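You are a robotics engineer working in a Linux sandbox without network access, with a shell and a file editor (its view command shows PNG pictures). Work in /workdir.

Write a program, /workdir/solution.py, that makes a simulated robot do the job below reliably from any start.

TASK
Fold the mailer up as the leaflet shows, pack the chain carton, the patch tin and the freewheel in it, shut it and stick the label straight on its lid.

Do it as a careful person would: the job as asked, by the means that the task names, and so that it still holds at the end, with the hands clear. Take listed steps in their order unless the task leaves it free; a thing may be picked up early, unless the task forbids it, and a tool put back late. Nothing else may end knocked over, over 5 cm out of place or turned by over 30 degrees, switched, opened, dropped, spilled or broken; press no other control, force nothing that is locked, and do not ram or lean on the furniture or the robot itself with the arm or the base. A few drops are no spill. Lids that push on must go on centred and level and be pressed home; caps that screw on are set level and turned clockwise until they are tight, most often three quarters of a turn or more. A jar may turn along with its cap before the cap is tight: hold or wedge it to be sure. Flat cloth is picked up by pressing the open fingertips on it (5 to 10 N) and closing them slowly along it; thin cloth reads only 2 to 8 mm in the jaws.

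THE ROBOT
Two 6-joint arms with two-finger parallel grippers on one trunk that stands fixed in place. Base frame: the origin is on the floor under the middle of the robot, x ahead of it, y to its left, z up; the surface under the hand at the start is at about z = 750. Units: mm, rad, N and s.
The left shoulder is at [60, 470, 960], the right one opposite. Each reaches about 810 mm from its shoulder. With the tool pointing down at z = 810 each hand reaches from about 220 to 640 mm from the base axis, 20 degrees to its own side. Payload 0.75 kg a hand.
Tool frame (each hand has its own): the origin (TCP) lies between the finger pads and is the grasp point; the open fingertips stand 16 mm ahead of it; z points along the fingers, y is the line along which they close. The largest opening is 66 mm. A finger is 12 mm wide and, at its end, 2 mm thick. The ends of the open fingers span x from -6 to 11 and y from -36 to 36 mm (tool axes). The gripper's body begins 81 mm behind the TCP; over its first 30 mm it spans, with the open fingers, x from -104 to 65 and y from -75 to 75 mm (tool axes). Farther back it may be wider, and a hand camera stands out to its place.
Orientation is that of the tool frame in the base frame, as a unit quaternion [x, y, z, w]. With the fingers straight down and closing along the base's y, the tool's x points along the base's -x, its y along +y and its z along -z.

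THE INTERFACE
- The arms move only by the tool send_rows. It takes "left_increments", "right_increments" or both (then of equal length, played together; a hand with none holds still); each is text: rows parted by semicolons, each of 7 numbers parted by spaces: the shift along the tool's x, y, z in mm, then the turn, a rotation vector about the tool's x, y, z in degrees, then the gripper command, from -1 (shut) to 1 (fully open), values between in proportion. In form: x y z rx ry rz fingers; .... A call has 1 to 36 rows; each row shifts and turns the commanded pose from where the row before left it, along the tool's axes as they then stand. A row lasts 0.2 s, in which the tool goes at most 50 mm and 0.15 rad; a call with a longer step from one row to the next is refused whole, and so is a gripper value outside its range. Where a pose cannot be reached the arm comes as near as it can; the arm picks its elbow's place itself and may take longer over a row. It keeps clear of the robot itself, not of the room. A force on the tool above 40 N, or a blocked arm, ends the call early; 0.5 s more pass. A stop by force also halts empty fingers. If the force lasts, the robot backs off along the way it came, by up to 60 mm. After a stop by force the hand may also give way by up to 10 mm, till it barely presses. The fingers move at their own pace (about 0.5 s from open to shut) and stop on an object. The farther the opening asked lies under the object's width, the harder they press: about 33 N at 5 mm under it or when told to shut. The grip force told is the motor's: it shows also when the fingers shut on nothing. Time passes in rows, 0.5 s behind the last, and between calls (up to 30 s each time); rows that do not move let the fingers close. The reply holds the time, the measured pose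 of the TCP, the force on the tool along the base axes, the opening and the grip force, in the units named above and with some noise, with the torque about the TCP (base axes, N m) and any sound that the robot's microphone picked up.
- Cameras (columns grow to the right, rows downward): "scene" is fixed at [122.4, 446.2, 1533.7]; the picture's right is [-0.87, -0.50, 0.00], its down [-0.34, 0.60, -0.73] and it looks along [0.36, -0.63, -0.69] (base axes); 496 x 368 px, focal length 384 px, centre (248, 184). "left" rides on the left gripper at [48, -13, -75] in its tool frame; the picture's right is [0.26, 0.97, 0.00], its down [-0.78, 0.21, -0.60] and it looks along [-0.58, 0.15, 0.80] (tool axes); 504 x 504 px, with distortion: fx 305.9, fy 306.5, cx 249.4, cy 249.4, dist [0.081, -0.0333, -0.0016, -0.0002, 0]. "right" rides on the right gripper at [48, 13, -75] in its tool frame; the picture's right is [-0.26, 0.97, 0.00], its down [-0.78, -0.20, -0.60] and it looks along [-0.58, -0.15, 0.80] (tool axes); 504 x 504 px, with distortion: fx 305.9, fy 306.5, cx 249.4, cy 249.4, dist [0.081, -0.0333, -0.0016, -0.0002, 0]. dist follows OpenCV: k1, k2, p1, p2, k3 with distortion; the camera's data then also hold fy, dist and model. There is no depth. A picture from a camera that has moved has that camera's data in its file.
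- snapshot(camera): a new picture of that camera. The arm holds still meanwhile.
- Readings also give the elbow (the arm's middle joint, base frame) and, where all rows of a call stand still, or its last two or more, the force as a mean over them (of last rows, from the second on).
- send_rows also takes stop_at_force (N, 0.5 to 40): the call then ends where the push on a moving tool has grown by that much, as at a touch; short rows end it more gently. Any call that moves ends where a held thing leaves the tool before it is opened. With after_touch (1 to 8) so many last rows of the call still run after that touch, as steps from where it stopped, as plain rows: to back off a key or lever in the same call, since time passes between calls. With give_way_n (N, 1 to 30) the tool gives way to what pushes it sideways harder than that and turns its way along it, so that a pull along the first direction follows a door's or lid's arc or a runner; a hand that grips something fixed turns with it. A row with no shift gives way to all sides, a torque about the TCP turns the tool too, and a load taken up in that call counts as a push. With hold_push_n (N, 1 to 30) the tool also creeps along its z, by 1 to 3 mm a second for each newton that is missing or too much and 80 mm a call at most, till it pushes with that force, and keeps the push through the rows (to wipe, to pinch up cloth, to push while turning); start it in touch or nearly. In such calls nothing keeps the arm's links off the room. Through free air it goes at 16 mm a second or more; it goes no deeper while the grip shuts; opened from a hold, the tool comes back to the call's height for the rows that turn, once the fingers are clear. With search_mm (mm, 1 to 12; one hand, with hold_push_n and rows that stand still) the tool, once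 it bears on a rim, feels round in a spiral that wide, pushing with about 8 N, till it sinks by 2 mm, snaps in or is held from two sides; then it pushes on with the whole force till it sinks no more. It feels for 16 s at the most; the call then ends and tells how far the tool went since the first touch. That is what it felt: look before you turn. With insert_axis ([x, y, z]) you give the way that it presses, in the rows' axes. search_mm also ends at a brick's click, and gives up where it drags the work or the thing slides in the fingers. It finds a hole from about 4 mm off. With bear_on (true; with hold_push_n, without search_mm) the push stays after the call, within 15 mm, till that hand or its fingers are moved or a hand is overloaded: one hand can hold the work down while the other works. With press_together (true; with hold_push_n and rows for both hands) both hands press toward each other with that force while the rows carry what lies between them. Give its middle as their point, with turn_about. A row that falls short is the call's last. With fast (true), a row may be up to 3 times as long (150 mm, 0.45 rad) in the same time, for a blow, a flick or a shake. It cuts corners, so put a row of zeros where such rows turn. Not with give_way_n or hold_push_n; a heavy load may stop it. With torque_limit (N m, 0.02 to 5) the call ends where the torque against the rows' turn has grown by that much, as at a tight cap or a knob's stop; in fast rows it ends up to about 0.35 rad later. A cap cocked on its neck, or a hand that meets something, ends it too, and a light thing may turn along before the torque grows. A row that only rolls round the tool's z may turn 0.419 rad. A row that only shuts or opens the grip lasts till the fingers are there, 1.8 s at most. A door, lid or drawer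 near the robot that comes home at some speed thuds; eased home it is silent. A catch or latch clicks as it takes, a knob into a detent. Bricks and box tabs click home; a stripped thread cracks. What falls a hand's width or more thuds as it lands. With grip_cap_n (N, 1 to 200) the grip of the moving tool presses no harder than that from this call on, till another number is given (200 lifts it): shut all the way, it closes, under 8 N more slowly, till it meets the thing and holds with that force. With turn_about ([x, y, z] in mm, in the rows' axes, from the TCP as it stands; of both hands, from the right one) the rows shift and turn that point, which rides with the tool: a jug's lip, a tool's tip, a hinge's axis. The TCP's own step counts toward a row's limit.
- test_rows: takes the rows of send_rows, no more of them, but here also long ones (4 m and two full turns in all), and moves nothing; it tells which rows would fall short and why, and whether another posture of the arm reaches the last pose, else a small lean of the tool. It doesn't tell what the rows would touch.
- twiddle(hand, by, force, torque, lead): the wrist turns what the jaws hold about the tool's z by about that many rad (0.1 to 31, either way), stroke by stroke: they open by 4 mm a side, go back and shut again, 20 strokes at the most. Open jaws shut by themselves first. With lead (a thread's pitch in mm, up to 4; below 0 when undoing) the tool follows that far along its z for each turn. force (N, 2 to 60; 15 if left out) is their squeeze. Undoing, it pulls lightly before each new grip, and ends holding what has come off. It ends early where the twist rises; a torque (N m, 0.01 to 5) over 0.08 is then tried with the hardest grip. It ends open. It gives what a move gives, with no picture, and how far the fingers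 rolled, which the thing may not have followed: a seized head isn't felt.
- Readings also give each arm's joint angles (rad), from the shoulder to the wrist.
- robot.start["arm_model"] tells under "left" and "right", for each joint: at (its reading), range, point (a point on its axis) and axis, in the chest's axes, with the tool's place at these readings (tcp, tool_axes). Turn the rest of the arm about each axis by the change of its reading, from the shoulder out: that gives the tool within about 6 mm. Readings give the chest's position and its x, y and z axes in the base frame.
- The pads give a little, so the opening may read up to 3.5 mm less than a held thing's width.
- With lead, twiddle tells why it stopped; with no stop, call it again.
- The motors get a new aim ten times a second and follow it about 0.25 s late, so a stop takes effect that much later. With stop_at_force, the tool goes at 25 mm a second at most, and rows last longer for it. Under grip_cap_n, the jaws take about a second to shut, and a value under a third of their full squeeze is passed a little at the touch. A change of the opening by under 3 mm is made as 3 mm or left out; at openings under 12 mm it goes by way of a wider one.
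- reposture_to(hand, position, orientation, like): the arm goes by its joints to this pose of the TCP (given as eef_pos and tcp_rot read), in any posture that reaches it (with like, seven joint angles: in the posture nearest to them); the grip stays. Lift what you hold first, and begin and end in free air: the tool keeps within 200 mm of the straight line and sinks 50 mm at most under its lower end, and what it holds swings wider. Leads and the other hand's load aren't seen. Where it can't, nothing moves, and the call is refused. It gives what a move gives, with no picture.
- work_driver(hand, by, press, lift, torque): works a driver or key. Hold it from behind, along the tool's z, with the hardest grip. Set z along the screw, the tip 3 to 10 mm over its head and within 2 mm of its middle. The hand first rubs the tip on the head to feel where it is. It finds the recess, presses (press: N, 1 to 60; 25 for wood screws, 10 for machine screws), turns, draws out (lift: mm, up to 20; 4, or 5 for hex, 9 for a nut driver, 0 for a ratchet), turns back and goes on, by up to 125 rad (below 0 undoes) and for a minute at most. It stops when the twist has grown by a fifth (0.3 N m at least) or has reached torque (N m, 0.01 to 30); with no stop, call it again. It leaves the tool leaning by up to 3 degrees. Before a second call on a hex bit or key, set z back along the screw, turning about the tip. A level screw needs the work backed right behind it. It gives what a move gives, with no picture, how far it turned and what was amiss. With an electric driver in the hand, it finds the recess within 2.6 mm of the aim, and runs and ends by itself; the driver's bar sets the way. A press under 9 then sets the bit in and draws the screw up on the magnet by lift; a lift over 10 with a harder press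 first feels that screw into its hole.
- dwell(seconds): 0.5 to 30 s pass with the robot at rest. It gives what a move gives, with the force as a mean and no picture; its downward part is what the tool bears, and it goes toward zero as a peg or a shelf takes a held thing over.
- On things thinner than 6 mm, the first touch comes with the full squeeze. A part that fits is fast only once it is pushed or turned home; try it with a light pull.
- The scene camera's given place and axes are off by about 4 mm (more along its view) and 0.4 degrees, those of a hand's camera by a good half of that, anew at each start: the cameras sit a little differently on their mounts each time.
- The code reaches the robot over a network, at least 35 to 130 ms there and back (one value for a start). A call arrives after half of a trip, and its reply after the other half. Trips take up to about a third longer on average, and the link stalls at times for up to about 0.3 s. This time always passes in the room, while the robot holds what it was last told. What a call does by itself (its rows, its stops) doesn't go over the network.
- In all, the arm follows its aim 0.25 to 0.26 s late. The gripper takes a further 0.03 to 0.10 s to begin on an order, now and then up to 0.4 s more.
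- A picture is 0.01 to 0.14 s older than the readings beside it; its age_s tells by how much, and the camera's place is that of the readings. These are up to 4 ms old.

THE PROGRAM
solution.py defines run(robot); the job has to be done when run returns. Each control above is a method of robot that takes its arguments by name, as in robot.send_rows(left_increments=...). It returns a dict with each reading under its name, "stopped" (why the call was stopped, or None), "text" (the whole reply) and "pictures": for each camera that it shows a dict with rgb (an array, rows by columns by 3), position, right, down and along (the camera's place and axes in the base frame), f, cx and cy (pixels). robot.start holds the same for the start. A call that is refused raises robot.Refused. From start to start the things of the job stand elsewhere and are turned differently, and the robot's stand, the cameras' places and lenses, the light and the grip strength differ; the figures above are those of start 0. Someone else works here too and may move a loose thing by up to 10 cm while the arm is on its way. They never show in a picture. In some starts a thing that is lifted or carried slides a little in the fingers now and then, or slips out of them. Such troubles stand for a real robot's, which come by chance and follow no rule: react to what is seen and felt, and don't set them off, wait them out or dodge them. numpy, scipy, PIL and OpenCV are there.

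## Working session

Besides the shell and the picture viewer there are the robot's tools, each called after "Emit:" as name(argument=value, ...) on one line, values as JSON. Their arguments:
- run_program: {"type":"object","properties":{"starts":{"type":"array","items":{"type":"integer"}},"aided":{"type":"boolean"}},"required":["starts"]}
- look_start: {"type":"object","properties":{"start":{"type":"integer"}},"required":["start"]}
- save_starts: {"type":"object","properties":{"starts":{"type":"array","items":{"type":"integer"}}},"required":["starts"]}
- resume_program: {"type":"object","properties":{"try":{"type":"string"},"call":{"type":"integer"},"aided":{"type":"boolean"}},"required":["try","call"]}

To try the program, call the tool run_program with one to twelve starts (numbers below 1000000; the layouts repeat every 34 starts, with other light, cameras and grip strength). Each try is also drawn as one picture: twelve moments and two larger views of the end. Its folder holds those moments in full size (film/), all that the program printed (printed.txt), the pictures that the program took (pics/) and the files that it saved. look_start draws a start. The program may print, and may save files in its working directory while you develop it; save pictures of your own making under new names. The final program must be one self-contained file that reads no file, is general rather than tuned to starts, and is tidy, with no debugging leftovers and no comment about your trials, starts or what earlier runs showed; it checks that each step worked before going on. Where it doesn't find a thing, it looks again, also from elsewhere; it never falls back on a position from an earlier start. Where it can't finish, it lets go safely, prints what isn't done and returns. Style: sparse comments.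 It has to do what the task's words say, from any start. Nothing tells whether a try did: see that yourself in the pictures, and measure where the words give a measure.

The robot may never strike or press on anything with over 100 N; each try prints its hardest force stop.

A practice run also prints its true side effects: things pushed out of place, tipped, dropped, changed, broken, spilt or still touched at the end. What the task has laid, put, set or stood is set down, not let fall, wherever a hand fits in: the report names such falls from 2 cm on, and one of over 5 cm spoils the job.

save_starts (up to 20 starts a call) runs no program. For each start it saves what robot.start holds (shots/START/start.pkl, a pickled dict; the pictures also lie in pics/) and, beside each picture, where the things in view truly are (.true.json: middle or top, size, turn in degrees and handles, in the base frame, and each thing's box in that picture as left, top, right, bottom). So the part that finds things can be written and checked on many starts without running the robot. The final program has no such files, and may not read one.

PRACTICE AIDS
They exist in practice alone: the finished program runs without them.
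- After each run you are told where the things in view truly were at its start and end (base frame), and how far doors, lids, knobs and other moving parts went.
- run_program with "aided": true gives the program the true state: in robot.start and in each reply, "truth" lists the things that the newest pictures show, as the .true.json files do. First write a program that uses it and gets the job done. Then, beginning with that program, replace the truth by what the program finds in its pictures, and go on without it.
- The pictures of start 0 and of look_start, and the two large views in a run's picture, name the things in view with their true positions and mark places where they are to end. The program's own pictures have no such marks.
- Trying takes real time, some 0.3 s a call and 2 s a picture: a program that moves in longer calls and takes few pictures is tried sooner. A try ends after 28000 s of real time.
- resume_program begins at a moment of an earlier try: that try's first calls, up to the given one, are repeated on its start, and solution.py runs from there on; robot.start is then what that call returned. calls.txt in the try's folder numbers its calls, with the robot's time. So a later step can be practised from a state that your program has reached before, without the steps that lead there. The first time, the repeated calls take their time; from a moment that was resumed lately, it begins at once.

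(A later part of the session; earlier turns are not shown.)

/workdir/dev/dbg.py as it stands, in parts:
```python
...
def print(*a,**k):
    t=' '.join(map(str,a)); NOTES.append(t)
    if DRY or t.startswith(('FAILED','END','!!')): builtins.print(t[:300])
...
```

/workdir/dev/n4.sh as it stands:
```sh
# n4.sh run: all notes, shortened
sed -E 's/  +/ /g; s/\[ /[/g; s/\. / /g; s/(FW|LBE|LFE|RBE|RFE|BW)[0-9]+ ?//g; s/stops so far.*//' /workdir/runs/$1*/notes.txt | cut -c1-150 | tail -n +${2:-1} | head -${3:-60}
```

```bash
cd /workdir; sh dev/n4.sh 107_start108 1 14; grep -n -E "survey|slid|!!|inside" runs/107_start108/notes.txt | cut -c1-200; grep -E "room|grip \(" runs/107_start120/notes.txt | cut -c1-200
```

```text
cal [5.4 2 0.6] [1 4.5 3 1.1 0.8 0.4 0.4 1 ]
29 survey {'patch': (638, 254, 63), 'freew': (392, 164, 0), 'chain': (548, 126, 33)}
29 room 718 395 -577 spot [348 -25 750.] l [-464.8 -76.3 326.5] e[-3 -0.9 1.5] F[2 11 2] w66 [386 -155 751 y-93 t0] 
31 close 1.90 [-1.7 -0.2 0 ] l [-288.3 -23.1 69.5] e[-1.6 -0.4 0.5] F[3 3 3] w66 [386 -155 751 y-93 t0] 
33 close 1.63 [-0.4 0.6 0 ] l [-303.7 -35.3 30 ] e[0.1 0.1 -0 ] F[9 9 -4] w66 [386 -155 751 y-93 t0] 
34 gripped l [-306.4 -35.2 2.4] e[-2.7 0.2 0.4] F[-6 -5 5] w18 [386 -155 751 y-93 t0] 
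41 down 0 l [-439.8 128.9 2.6] e[-1.2 -0.9 0.6] F[1 -1 10] w18 [386 -155 751 y-93 t0] 
44 close 1.13 [1.8 1.1 0 ] l [-272.3 129.6 72.6] e[1.2 1.8 2 ] F[4 3 4] w66 [386 -155 751 y-93 t0] 
46 close 0.91 [-1.9 -1.3 2 ] l [-288.7 146.9 31.2] e[-1.4 -0.2 -0.8] F[-12 -15 1] w66 [386 -155 751 y-93 t0] 
47 gripped l [-288.7 146.4 1.9] e[-1.4 -0.7 -2.1] F[-12 -14 4] w52 [386 -155 751 y-93 t0] 
54 down 0 l [-447.8 40.9 2.2] e[-0.7 -1.1 -1.8] F[1 2 4] w52 [386 -155 751 y-93 t0] 
62 survey {'patch': (638, 255, 64), 'freew': (563, 280, 0), 'chain': (449, 292, 0)}
70 drawn l [-391.6 29.3 256.8] e[0.2 -2.5 0.7] F[2 1 -3] w66 [353 -45 751 y-90 t0] 
78 drawn l [-377 38.6 256.4] e[0 2.4 0.3] F[1 1 -4] w66 [345 -29 751 y-90 t0] 
2:29 survey {'patch': (638, 254, 63), 'freew': (392, 164, 0), 'chain': (548, 126, 33)}
12:62 survey {'patch': (638, 255, 64), 'freew': (563, 280, 0), 'chain': (449, 292, 0)}
99:334 survey {'patch': (636, 254, 63), 'freew': (562, 279, 0), 'chain': (448, 292, 0)}
100:337 slid l [-151.5  115.7   18.2] e[-3.9  3.3  1.2] F[ 7 10  2] w0 [318 -61 752 y-81 t0] LBE90 LIW85 LLW2 LOW90 LWT94 RFE90 RIW90 ROW90 RWT89 
101:!! 338 pack ('patch tin',): the patch tin had to be drawn nearer
103:351 inside patch tin 0.00 [-60. -60.   0.] l [-48.4  -6.7 143.7] e[-1.8 -0.2 -7.1] F[2 0 4] w66 [313 -62 751 y-79 t0] BW90 FW89 LIW85 LOW90 LWT94 L-28 RWT89 
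104:351 inside freewheel 0.00 [-54.  21.   0.] l [-48.4  -6.7 143.7] e[-1.8 -0.2 -7.1] F[2 0 4] w66 [313 -62 751 y-79 t0] BW90 FW89 LIW85 LOW90 LWT94 L-28 RWT89 
105:351 inside chain carton 0.00 [-60. -60.   0.] l [-48.4  -6.7 143.7] e[-1.8 -0.2 -7.1] F[2 0 4] w66 [313 -62 751 y-79 t0] BW90 FW89 LIW85 LOW90 LWT94 L-28 RWT89 
108:372 survey {'patch': (473, 123, 45), 'freew': (562, 279, 0), 'chain': (448, 292, 0)}
109:375 slid l [-150.5  133.    18.1] e[-0.2 -2.7  1.1] F[-3 -6 13] w0 [333 -49 771 y-82 t21] LBE90 LIW85 LOW90 LWT94 L-34 RFE90 RIW91 ROW90 RWT88 
110:!! 376 pack ('patch tin',): the patch tin had to be drawn nearer
112:385 inside patch tin 0.00 [-60. -60.   0.] l [-47.1  -5.3 145. ] e[-0.5  1.3 -5.8] F[3 1 4] w66 [329 -50 751 y-82 t0] BW90 FW90 LBE90 LFE90 LIW85 LOW90 LWT94 L-33 
113:385 inside freewheel 0.00 [48. 18.  0.] l [-47.1  -5.3 145. ] e[-0.5  1.3 -5.8] F[3 1 4] w66 [329 -50 751 y-82 t0] BW90 FW90 LBE90 LFE90 LIW85 LOW90 LWT94 L-33 
114:385 inside chain carton 0.00 [-60. -60.   0.] l [-47.1  -5.3 145. ] e[-0.5  1.3 -5.8] F[3 1 4] w66 [329 -50 751 y-82 t0] BW90 FW90 LBE90 LFE90 LIW85 LOW90 LWT94 L-33 
117:406 survey {'patch': (475, 122, 44), 'freew': (562, 280, 0), 'chain': (448, 292, 0)}
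118:409 slid l [-158.6  127.5   18. ] e[-0.  -1.2  1. ] F[5 5 8] w0 [339 -40 767 y-86 t16] BW90 LBE90 LIW85 LLW-2 LOW90 LWT94 L-34 RFE90 ROW90 RWT87 
119:!! 410 pack ('patch tin',): the patch tin had to be drawn nearer
121:419 inside patch tin 0.00 [-60. -60.   0.] l [-45.7  -4.9 142.6] e[ 0.9  1.7 -8.1] F[2 1 4] w66 [337 -40 751 y-87 t0] BW90 FW90 LBE90 LFE90 LIW85 LOW90 LWT94 L-33 
122:419 inside freewheel 0.00 [42. 21.  0.] l [-45.7  -4.9 142.6] e[ 0.9  1.7 -8.1] F[2 1 4] w66 [337 -40 751 y-87 t0] BW90 FW90 LBE90 LFE90 LIW85 LOW90 LWT94 L-33 
123:419 inside chain carton 0.00 [-60. -60.   0.] l [-45.7  -4.9 142.6] e[ 0.9  1.7 -8.1] F[2 1 4] w66 [337 -40 751 y-87 t0] BW90 FW90 LBE90 LFE90 LIW85 LOW90 LWT94 L-33 
126:440 survey {'patch': (475, 122, 44), 'freew': (563, 279, 0), 'chain': (448, 292, 0)}
127:443 slid l [-158.   126.7   17.9] e[ 0.1 -0.8  0.9] F[ 3  4 10] w0 [348 -27 760 y-92 t9] BW90 LBE90 LFE90 LIW86 LLW-2 LOW90 LWT94 L-34 RWT86 
128:!! 444 pack ('patch tin',): the patch tin had to be drawn nearer
130:453 inside patch tin 0.00 [-60. -60.   0.] l [-46.7  -5.2 143.9] e[-0.1  1.4 -6.9] F[2 3 4] w66 [346 -33 751 y-95 t0] BW90 FW90 LBE90 LFE90 LIW86 LOW90 LWT94 L-32 
131:453 inside freewheel 0.00 [42. 21.  0.] l [-46.7  -5.2 143.9] e[-0.1  1.4 -6.9] F[2 3 4] w66 [346 -33 751 y-95 t0] BW90 FW90 LBE90 LFE90 LIW86 LOW90 LWT94 L-32 
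132:453 inside chain carton 0.00 [-60. -60.   0.] l [-46.7  -5.2 143.9] e[-0.1  1.4 -6.9] F[2 3 4] w66 [346 -33 751 y-95 t0] BW90 FW90 LBE90 LFE90 LIW86 LOW90 LWT94 L-32 
133:461 survey {'patch': (474, 123, 44), 'freew': (562, 279, 0), 'chain': (448, 292, 0)}
134:464 slid l [-169.3  118.6   17.9] e[ 2.  -1.8  0.9] F[ 2  2 13] w0 [347 -33 755 y-96 t4] BW90 LBE90 LFE90 LIW86 LLW-2 LOW90 LWT94 L-32 RWT86 
135:!! 465 pack ('patch tin',): the patch tin had to be drawn nearer
137:474 inside patch tin 0.00 [-60. -60.   0.] l [-47.   -9.5 141.9] e[-0.4 -2.9 -8.9] F[2 3 5] w66 [348 -32 751 y-97 t0] BW90 FW90 LBE90 LFE90 LIW86 LOW90 LWT94 L-32 
138:474 inside freewheel 0.00 [42. 21.  0.] l [-47.   -9.5 141.9] e[-0.4 -2.9 -8.9] F[2 3 5] w66 [348 -32 751 y-97 t0] BW90 FW90 LBE90 LFE90 LIW86 LOW90 LWT94 L-32 
139:474 inside chain carton 0.00 [-60. -60.   0.] l [-47.   -9.5 141.9] e[-0.4 -2.9 -8.9] F[2 3 5] w66 [348 -32 751 y-97 t0] BW90 FW90 LBE90 LFE90 LIW86 LOW90 LWT94 L-32 
142:495 survey {'patch': (475, 123, 44), 'freew': (562, 279, 0), 'chain': (448, 292, 0)}
143:498 slid l [-157.4  126.1   18.2] e[ 0.6 -1.   1.2] F[-5 -7 10] w0 [346 -32 763 y-91 t11] BW90 LBE90 LFE90 LIW86 LLW-2 LOW90 LWT94 L-34 RWT85 
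144:!! 499 pack ('patch tin',): the patch tin had to be drawn nearer
146:508 inside patch tin 0.00 [-60. -60.   0.] l [-48.7  -7.5 144.3] e[-2.1 -0.9 -6.5] F[2 3 4] w66 [347 -32 751 y-94 t0] BW90 FW90 LBE90 LFE90 LIW86 LOW90 LWT94 L-32 
147:508 inside freewheel 0.00 [42. 21.  0.] l [-48.7  -7.5 144.3] e[-2.1 -0.9 -6.5] F[2 3 4] w66 [347 -32 751 y-94 t0] BW90 FW90 LBE90 LFE90 LIW86 LOW90 LWT94 L-32 
148:508 inside chain carton 0.00 [-60. -60.   0.] l [-48.7  -7.5 144.3] e[-2.1 -0.9 -6.5] F[2 3 4] w66 [347 -32 751 y-94 t0] BW90 FW90 LBE90 LFE90 LIW86 LOW90 LWT94 L-32 
149:516 survey {'patch': (474, 124, 44), 'freew': (563, 280, 0), 'chain': (448, 293, 0)}
150:519 slid l [-163.5  120.6   17.9] e[ 1.3 -2.3  0.9] F[ -5 -10  14] w0 [348 -32 757 y-95 t5] BW90 LBE90 LFE90 LIW86 LLW-2 LOW90 LWT94 L-32 RWT85 
151:!! 520 pack ('patch tin',): the patch tin had to be drawn nearer
29 room 664 395 -582 spot [348. -25. 750.] l [-469.8  -77.9  320.7] e[-0.2  0.   0.8] F[3 9 2] w66 [361 -159 751 y-96 t0]  
504 grip (np.float64(inf), Pinch(along=-33, across=0, slant=-50), 35) r [382.6  94.3 319.2] e[ 1.3 -0.7 -2.4] F[-3  8  3] w66 [376 -33 751 y-94 t0] BW91 FW89 LLW98 LOW90 LWT89 L91 RIW87 RWT92 
514 grip (np.float64(inf), Pinch(along=-33, across=0, slant=-50), 35) r [381.8  97.1 319.3] e[ 0.8  0.9 -2.3] F[-3  8  4] w66 [376 -33 751 y-94 t0] BW91 FW89 LLW98 LOW90 LWT89 L91 RIW87 RWT92 TF88 
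524 grip (np.float64(inf), Pinch(along=-33, across=0, slant=-50), 35) r [383.6  95.  320.5] e[ 2.7  0.5 -1.1] F[-2  8  4] w66 [376 -33 751 y-94 t0] BW91 FW89 LLW98 LOW90 LWT89 L91 RIW87 RWT92 TF88 
534 grip (np.float64(inf), Pinch(along=-33, across=0, slant=-50), 35) r [382.1  92.9 319. ] e[ 0.6 -1.6 -2.6] F[-2  7  4] w66 [376 -33 751 y-94 t0] BW91 FW89 LLW98 LOW90 LWT89 L91 RIW87 RWT92 TF88 
```

View /workdir/runs/107_start108/film.png

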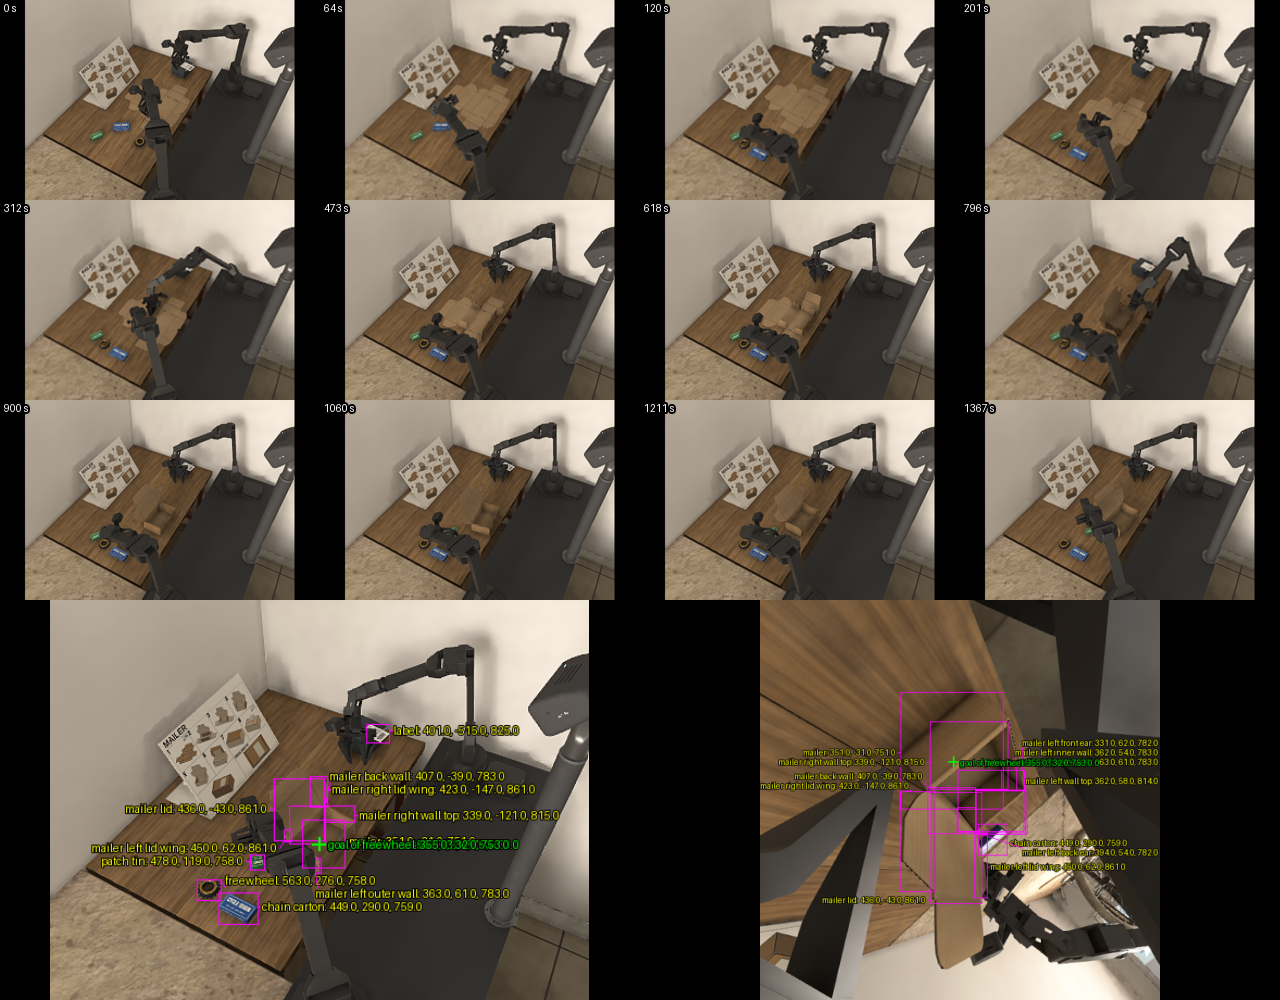

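```bash
cd /workdir; cat dev/dry.py | head -70; ls dev; grep -h " room " runs/10[57]_*/notes.txt | cut -c1-60; python - <<'EOF'
import json,glob
print(glob.glob('shots/0/*'),glob.glob('shots/0/pics/*'))
EOF
```

```text
# kinematic dry run of solution.py: reach, slab, table and hand-hand clearance
import sys,io,contextlib,traceback
g={}; exec(open('/workdir/dev/geo.py').read(),g)
s={'__name__':'sol'}; exec(compile(open('/workdir/solution.py').read(),'/workdir/solution.py','exec'),s); np=s['np']
seen={}; RP=[]
def play(self,paths,options=None):
    where=[f.lineno for f in traceback.extract_stack() if f.filename.endswith('solution.py') and f.name not in ('move','go','swing','hop','do','reach','sense','stand_by','check')][-1]
    stack=[f.name for f in traceback.extract_stack()]; where=(where,[f.lineno for f in traceback.extract_stack() if f.name=='run'][-1])
    for i in range(max(map(len,paths.values()))):
        for h,p in paths.items():
            a=self.arms[h]; q,a.opening,a.push=p[min(i,len(p)-1)]; a.goal=a.q=q.copy(); a.width=max(a.opening,2.6)
        o=g['clear'](getattr(self,'box',None) or g['Place'](2000,0,0),self.folds,**{h:(*a.pose,a.opening) for h,a in self.arms.items()})
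        for k,d in o.items():
            if (k[1]=='table' or k[1] in g['PANELS']) and ((k[0][2]=='f' and (k[1]=='table' or 'reach' not in stack or k[0][0] not in [h[0] for h in paths] or i<9)) or d>(1 if k[0][2]=='f' else 6)): continue
            if ':' in k[1] and d>12: continue
            seen.setdefault(where,{})[k]=min(d,seen.get(where,{}).get(k,99))
        RP.append((where,*self.arms['right'].pose,self.arms['right'].opening))
    return None
s['Bot'].play=play; s['DRY']=s['Place'](float(sys.argv[2]),float(sys.argv[3]),np.radians(float(sys.argv[4]) if len(sys.argv)>4 else -90)) if len(sys.argv)>3 else True; s['Log'].save=lambda self:None
S=g['start'](int(sys.argv[1]) if len(sys.argv)>1 else 19)
import json,glob
for f in glob.glob('/workdir/shots/%d/pics/*scene.true.json'%(int(sys.argv[1]) if len(sys.argv)>1 else 19)):
    t=json.load(open(f)); TR=t if isinstance(t,list) else [v for v in t.values() if isinstance(v,list)][0]
if not s['RESUME']: S['truth']=TR
class Fake:
    start=dict(S); Refused=Exception
    def __getattr__(self,n): return lambda **k: dict(S)
if s['RESUME']: Fake.start={'pictures':{}}; s['RESUME']['start']['pictures']=S['pictures']
s['Bot'].update=lambda self,r:None
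buf=io.StringIO()
try:
  with contextlib.redirect_stdout(buf): s['run'](Fake())
except Exception as e: print('EXC',repr(e),traceback.extract_tb(e.__traceback__)[-1][1:3])
for l in buf.getvalue().split('\n'):
    if 'FAILED' in l or 'DRY' in l: print(l)
L=open('/workdir/solution.py').read().split('\n')
done=set()
for w,o in seen.items():
  key=g['fmt'](dict(sorted(o.items(),key=lambda x:x[1])[:3]))
  if key not in done: done.add(key); print('DRY',L[w[1]-1].strip()[:44],'|',L[w[0]-1].strip()[:34],'->',g['fmt'](dict(sorted(o.items(),key=lambda x:x[1])[:3])))

import pickle; pickle.dump([(L[w[1]-1].strip()[4:]+' '+L[w[0]-1].strip()[5:30],*r) for w,*r in RP],open('/workdir/tmp/rp.pkl','wb'))
calls.py
ck.sh
dbg.py
dry.py
dry0.py
e1.py
e10.py
e11.py
e12.py
e13.py
e14.py
e15.py
e16.py
e17.py
e18.py
e19.py
e2.py
e20.py
e21.py
e22.py
e23.py
e24.py
e25.py
e26.py
e27.py
e28.py
e29.py
e3.py
e30.py
e31.py
e32.py
e33.py
e34.py
e35.py
e36.py
e37.py
e38.py
e39.py
e4.py
e40.py
e41.py
e42.py
e43.py
e44.py
e45.py
e46.py
e47.py
e48.py
e49.py
e5.py
e50.py
e51.py
e52.py
e53.py
e54.py
e55.py
e56.py
e57.py
e58.py
e59.py
e6.py
e60.py
e61.py
e7.py
e8.py
e9.py
ed.py
final.py
forces.py
geo.py
hist.py
kin0.py
last.sh
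lib.py
lib0.py
logc.py
mk.py
mk.sh
mont.py
moves.py
n2.sh
n3.sh
n4.sh
nt.sh
replay.py
rp.py
senses.py
short.py
show.py
snap.py
sv.py
tr.py
txt.py
views.py
views1.py
views2.py
views3.py
vis0.py
vis1.py
vw.py
29 room 688 344 -685 spot [348. -25. 750.] l [-470.1   93.2 
29 room 667 392 -641 spot [348. -25. 750.] l [-406.5 -210.4 
29 room 718 299 -736 spot [348. -25. 750.] l [-573.8  -96.  
31 room 673 392 -639 spot [348. -25. 750.] l [-409.     5.1 
29 room 691 389 -642 spot [348. -25. 750.] l [-397.2 -227.2 
29 room 703 395 -636 spot [348. -25. 750.] l [-463.4  -66.3 
50 room 703 395 -636 spot [348. -25. 750.] l [-461.4  -63.3 
29 room 679 398 -638 spot [348. -25. 750.] l [-407.4  185.  
29 room 646 290 -742 spot [348. -25. 750.] l [-502.2  -25.  
29 room 718 395 -574 spot [348. -25. 750.] l [-465.6  -77.  
67 room 718 395 -577 spot [348. -25. 750.] l [-463.7  -77.6 
29 room 700 296 -737 spot [348. -25. 750.] l [-452.5 -269.6 
29 room 700 389 -640 spot [348. -25. 750.] l [-367.4 -163.7 
29 room 676 344 -687 spot [348. -25. 750.] l [-460.6  208.5 
50 room 676 344 -687 spot [348. -25. 750.] l [-456.4  210.2 
29 room 718 296 -737 spot [348. -25. 750.] l [-574.   -96.7 
63 room 718 299 -737 spot [348. -25. 750.] l [-574.2  -96.4 
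29 room 718 395 -577 spot [348. -25. 750.] l [-464.8  -76.3 
29 room 718 392 -641 spot [348. -25. 750.] l [-439.2 -207.7 
29 room 676 398 -637 spot [348. -25. 750.] l [-368.6 -237.5 
29 room 631 296 -740 spot [333. -25. 750.] l [-428.6  296.  
29 room 676 395 -638 spot [348. -25. 750.] l [-339.3 -270.9 
29 room 718 389 -641 spot [348. -25. 750.] l [-402.1 -211.1 
29 room 688 386 -646 spot [348. -25. 750.] l [-436.8  -79.7 
29 room 718 344 -688 spot [348. -25. 750.] l [-409.2  -59.6 
31 room 628 389 -642 spot [330. -25. 750.] l [-340.9 -113.4 
29 room 664 395 -582 spot [348. -25. 750.] l [-469.8  -77.9 
29 room 718 395 -636 spot [348. -25. 750.] l [-443.2  -81.8 
['shots/0/start.pkl', 'shots/0/pics'] ['shots/0/pics/000_scene.png', 'shots/0/pics/000_left.json', 'shots/0/pics/000_left.png', 'shots/0/pics/000_scene.json', 'shots/0/pics/000_scene.true.json', 'shots/0/pics/000_right.true.json', 'shots/0/pics/000_right.png', 'shots/0/pics/000_left.true.json', 'shots/0/pics/000_right.json']
```

```bash
cd /workdir; cat src/e_eye.py; sed -n 1,40p src/b_flat.py
```

```text
def grid(xs, ys):
    return np.stack(np.meshgrid(xs, ys), -1).astype(float)


def round_rectangle(length, width, *offsets):
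    """Pairs of points along a rectangle, each offset outwards from it."""
    pairs = []
    for n, half in ((vec(1, 0), (length / 2, width / 2)), (vec(0, 1), (width / 2, length / 2))):
        for t in np.linspace(5 - half[1], half[1] - 5, int(half[1] / 3)):
            pairs += [[s * (n * (half[0] + d) + n[::-1] * t) for d in pair] for s in (-1, 1) for pair in offsets]
    return np.array(pairs)


def round_circle(*radii):
    return np.array([[r * vec(cosd(a), sind(a)) for r in pair] for a in range(0, 360, 10) for pair in radii])


def coloured(channel, least):
    def mask(logs):
        found = (logs[..., channel] - logs[..., 0] > least) & (logs.argmax(2) == channel)
        return cv2.morphologyEx(found.astype(np.uint8), cv2.MORPH_CLOSE, np.ones((11, 11), np.uint8))
    return mask


def brass(logs):
    return 2 * logs[..., 0] - logs[..., 2]


def white(logs):
    return 2.5 * logs[..., 2]


def bright(logs):
    return 2 * logs[..., 0]


def red(logs):
    return logs[..., 0]


# name: turns to try, then for finding and for fitting: what stands out, and pairs of points where it does and doesn't
PATTERNS = {
    'chain carton': (range(0, 180, 10), coloured(2, .45), round_rectangle(100, 52, (-7, 14)), red, round_rectangle(94, 45, (0, -3), (0, 3))),
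    'patch tin': (range(0, 180, 10), coloured(1, .3), round_rectangle(70, 40, (-6, 14)), red, round_rectangle(63, 34, (0, -3), (0, 3))),
    'freewheel': ([0], brass, round_circle((21, 28.5), (21, 27)), brass, round_circle((23, 26.5), (19.5, 16))),
    'label': (range(-80, 91, 10), white, round_rectangle(85, 60, (-4, 6)), bright, round_rectangle(85, 60, (-1.5, 1.5)))}


def match(view, image, pairs, plane, reach, turns, step):
    """How well a pattern fits at best in a plane (origin, axes), and its own origin and axes there."""
    k, m = int(reach / step), int(np.linalg.norm(pairs, axis=2).max() / step) + 1
    axis, size, (origin, R) = np.arange(-k - m, k + m + 1) * step, 2 * k + 1, plane
    flat = view.flatten(image, origin + grid(axis, axis) @ R[:, :2].T)
    best = -np.inf, None
    for turn in turns:
        score = np.zeros((size, size), np.float32)
        for (i, j), (a, b) in np.round(pairs @ rot(EZ, turn)[:2, :2].T / step).astype(int) + m:
            score += np.nan_to_num(np.clip(flat[j:j + size, i:i + size] - flat[b:b + size, a:a + size], -1, 1))
        j, i = np.unravel_index(cv2.GaussianBlur(score, (0, 0), 1).argmax(), score.shape)
        if score[j, i] / len(pairs) > best[0]:
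            best = score[j, i] / len(pairs), (origin + R @ vec(i - k, j - k, 0) * step, R @ rot(EZ, turn))
    return best


def find_in_plane(view, name, plane, reach):
    turns, coarse, outline, fine, lines = PATTERNS[name]
    score, plane = match(view, coarse(view.logs), outline, plane, reach, turns, 3)
    if score < .4:
        return 0, plane
    fit, plane = match(view, fine(view.logs), lines, plane, 10, np.arange(-12, 13) if turns[1:] else [0], .7)
    return score + fit, plane


def find_pattern(view, name, z, around, reach):
    """How well a thing whose top is at height z shows in a view, and its place."""
    score, (origin, R) = find_in_plane(view, name, (around((0, 0, z)), around.R), reach)
    return score, Place(*origin[:2], np.arctan2(R[1, 0], R[0, 0]))


def table_colours(views, xs, ys):
    """Warmth and brightness of a grid on the table in each view, measured from those of the wood."""
    points, colours = Place(0, 0, 0).flat(grid(xs, ys), 0), []
    for view in views:
        warmth, blue = (view.flatten(x, points) for x in (view.logs[..., 0] - view.logs[..., 2], view.logs[..., 2]))
        seen = ~np.isnan(blue) & (xs < 600)
        if seen.sum() > 200:
            wood = seen & (warmth > np.percentile(warmth[seen], 80) - .15)
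            colours.append((warmth - np.median(warmth[wood]), blue - np.median(blue[wood])))
    return np.array(colours).swapaxes(0, 1)


def table_end(views, xs, ys):
    """The first of the rows of a grid from which on there is no wood."""
    warmth, blue = table_colours(views, xs, ys)
    wood, seen = ((np.abs(warmth) < .17) & (blue > -.4)).any(0).sum(1), (~np.isnan(blue)).any(0).sum(1)
    beyond = np.convolve(wood < .25 * seen + 1, np.ones(3))[2:] == 3
    return np.append(ys[beyond], ys[-1])[0]


def room_behind(views, things):
    """How far back the table is free of the white leaflet behind the working spot."""
    xs, ys = np.arange(280, 720, 3), np.arange(-105, 280, 3)
    warmth, blue = table_colours(views, xs, ys)
    paper = ((warmth < -.3) & (blue > .5)).any(0) & (ys < 85)[:, None] & (xs > 600)
    for thing in things:
        paper &= np.linalg.norm(grid(xs, ys) - thing.origin[:2], axis=2) > 75
    paper = cv2.morphologyEx(paper.astype(np.uint8), cv2.MORPH_OPEN, np.ones((9, 3), np.uint8))
    return np.append(xs[paper.any(0)], xs[-1])[0]


FOLD_RANGES = {'front': (0, 104), 'back': (0, 100), 'lid': (-51, 94), 'flap': (-15, 121), 'ear': (-45, 130),
               'outer': (0, 91), 'top': (0, 100), 'inner': (0, 100), 'wing': (-15, 130)}


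class Edges:
    """Scores how well an outline in the room lies on the edges in a view."""

    def __init__(self, view, blur=1.0):
        self.pic, self.pose = view.pic, view.pose
        blue, warmth = view.logs[..., 2], view.logs[..., 0] - view.logs[..., 2]
        hand = ((warmth < .2) & (blue < np.log(105))).astype(np.uint8)
        hand = cv2.dilate(cv2.morphologyEx(hand, cv2.MORPH_OPEN, np.ones((7, 7), np.uint8)), np.ones((7, 7), np.uint8))
        self.usable = (view.free * (1 - hand)).astype(np.float32)
        self.slopes = np.dstack([g for x in (blue, 1.5 * warmth) for g in np.gradient(cv2.GaussianBlur(x, (0, 0), blur))]) * blur ** .7

    def score(self, points, along):
        """For arrays (candidate, point, xyz), the score of each point."""
        px = project(self.pic, points, self.pose)
        t = project(self.pic, points + along, self.pose) - px
        t /= np.linalg.norm(t, axis=-1, keepdims=True) + 1e-9
        g = sample(self.slopes, px)
        across = np.hypot(g[..., 0] * t[..., 0] - g[..., 1] * t[..., 1], g[..., 2] * t[..., 0] - g[..., 3] * t[..., 1])
        lengthwise = np.hypot(g[..., 0] * t[..., 1] + g[..., 1] * t[..., 0], g[..., 2] * t[..., 1] + g[..., 3] * t[..., 0])
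        return (across / (across + 2 * lengthwise + .03) - .25) * sample(self.usable, px)


def fit_place(edges, place, folds, names, reach, turn, step):
    """The mailer's best place within a reach and a turn of the given one, and the mean score of the edges in view."""
    k = int(reach / step)
    shifts = np.c_[grid(*[np.arange(-k, k + 1) * step] * 2).reshape(-1, 2), np.zeros((2 * k + 1) ** 2)]
    outlines = []
    for e in edges:
        points, along, seen = visible_edges(e.pose[0], place, folds, names)
        outlines.append((e, points[seen] - place.origin, along[seen]))
    best = -np.inf, place, 0
    for a in np.arange(-int(turn / step * 2), int(turn / step * 2) + 1) * step / 2:
        R = rot(EZ, a).T
        scores = np.hstack([e.score(place.origin + shifts[:, None] + points @ R, along @ R) for e, points, along in outlines])
        i = scores.sum(1).argmax()
        if scores[i].sum() > best[0]:
            best = scores[i].sum(), Place(*(place.xyt + [*shifts[i, :2], np.radians(a)])), scores[i].sum() / ((scores[i] != 0).sum() + 10)
    return best[1:]


def outline_score(edges, place, folds):
    """How much of the mailer's outline shows in the views; lines that fall together in a picture count once."""
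    total = 0
    for e in edges:
        points, along, seen = visible_edges(e.pose[0], place, folds, PANELS)
        points, along = np.vstack([(points + along * d)[seen] for d in (-2, 0, 2)]), np.vstack([along[seen]] * 3)
        _, cell, count = np.unique(project(e.pic, points, e.pose) // 3 @ [1, 20000], return_inverse=True, return_counts=True)
        total += (e.score(points[None], along)[0] / count[cell]).sum()
    return total


def track(views, place, folds, loose, reach):
    """Fit the mailer's place and its loose folds, starting from what is expected; also gives how well the whole fits."""
    coarse, rough, fine = ([Edges(view, blur) for view in views] for blur in (4, 2, 1))
    firm = [name for name in PANELS if not any(name in carried_by(other) for other in loose)]
    if reach > 12:
        place = fit_place(coarse, place, folds, firm, reach, 30, 6)[0]
    place = fit_place(rough, place, folds, firm, 12, 6, 3)[0]
    place = fit_place(fine, place, folds, firm, 3, 1.5, 1)[0]
    found = dict(folds)
    for edges in (rough, rough, fine):
        for name in filter(loose.__contains__, PANELS):
            angles = found[name] + np.arange(-3, 4) if edges is fine else np.arange(*FOLD_RANGES[name.split()[-1]], 3)
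            found[name] = max(angles, key=lambda a: outline_score(edges, place, {**found, name: a}) - min(abs(a - folds[name]) / 5, 4))
    place, score = fit_place(fine, place, found, PANELS, 2, 1, .5)
    return place, found, score


# The flat blank in its own frame: x to the right, y towards the lid, in mm.
CARD = 2.6
HALF_OUTLINE = [
    (0, 287.3), (58, 287.3), (63, 286), (70.5, 281.5), (76.5, 273), (77.5, 255), (77.5, 230.5), (82.5, 230), (82.5, 223),
    (136.3, 204.3), (136.3, 169.5), (126, 154), (115, 139), (104, 129), (93, 123.5), (82.5, 121.5), (82.5, 120),
    (90.3, 120), (90.3, 118), (118.5, 116), (142.5, 102), (142.5, 63), (139.5, 60), (139.5, 58), (156.3, 58), (156.3, 54),
    (163, 53.5), (224.3, 50.5), (224.3, -50.5), (163, -53.5), (156.3, -54), (156.3, -58), (139.5, -58), (139.5, -60),
    (142.5, -63), (142.5, -102), (118.5, -116), (90.3, -118), (90.3, -119.3), (10.5, -119.3), (7.4, -111.9), (0, -108.8)]
OUTLINE = np.array(HALF_OUTLINE + [(-u, v) for u, v in HALF_OUTLINE[-2:0:-1]], float)
RIM, CUT, CREASE = 0, 1, 2


def flat_marks():
    lines = [(a, b, RIM) for a, b in zip(OUTLINE, np.roll(OUTLINE, -1, 0))]
    for s in (-1, 1):
        for t in (-1, 1):
            lines += [((87 * s, 19 * t), (87 * s, 40.5 * t), CUT), ((95 * s, 59 * t), (137 * s, 59 * t), CUT),
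                      ((90 * s, 64 * t), (90 * s, 114 * t), CREASE)]
        lines.append(((81.8 * s, 128), (81.8 * s, 220), CREASE))
    lines += [((-75, v), (75, v), CREASE) for v in (-56.5, 56.5, 119.4, 229.1)]
    marks = []
    for a, b, kind in lines:
        a, d = np.array(a, float), np.subtract(b, a)
        length = np.linalg.norm(d)
        n, d = int(length / 7), d / length
        marks += [(*(a + d * (2 + (i + .5) / n * (length - 4))), -d[1], d[0], kind) for i in range(n)]
    marks = np.array(marks)
    return marks[:, :2], marks[:, 2:4], marks[:, 4].astype(int)


MARKS, MARK_NORMALS, MARK_KINDS = flat_marks()


class Place:
    """A frame that lies on the table."""

    def __init__(self, x, y, yaw):
        self.xyt = vec(x, y, yaw)
```

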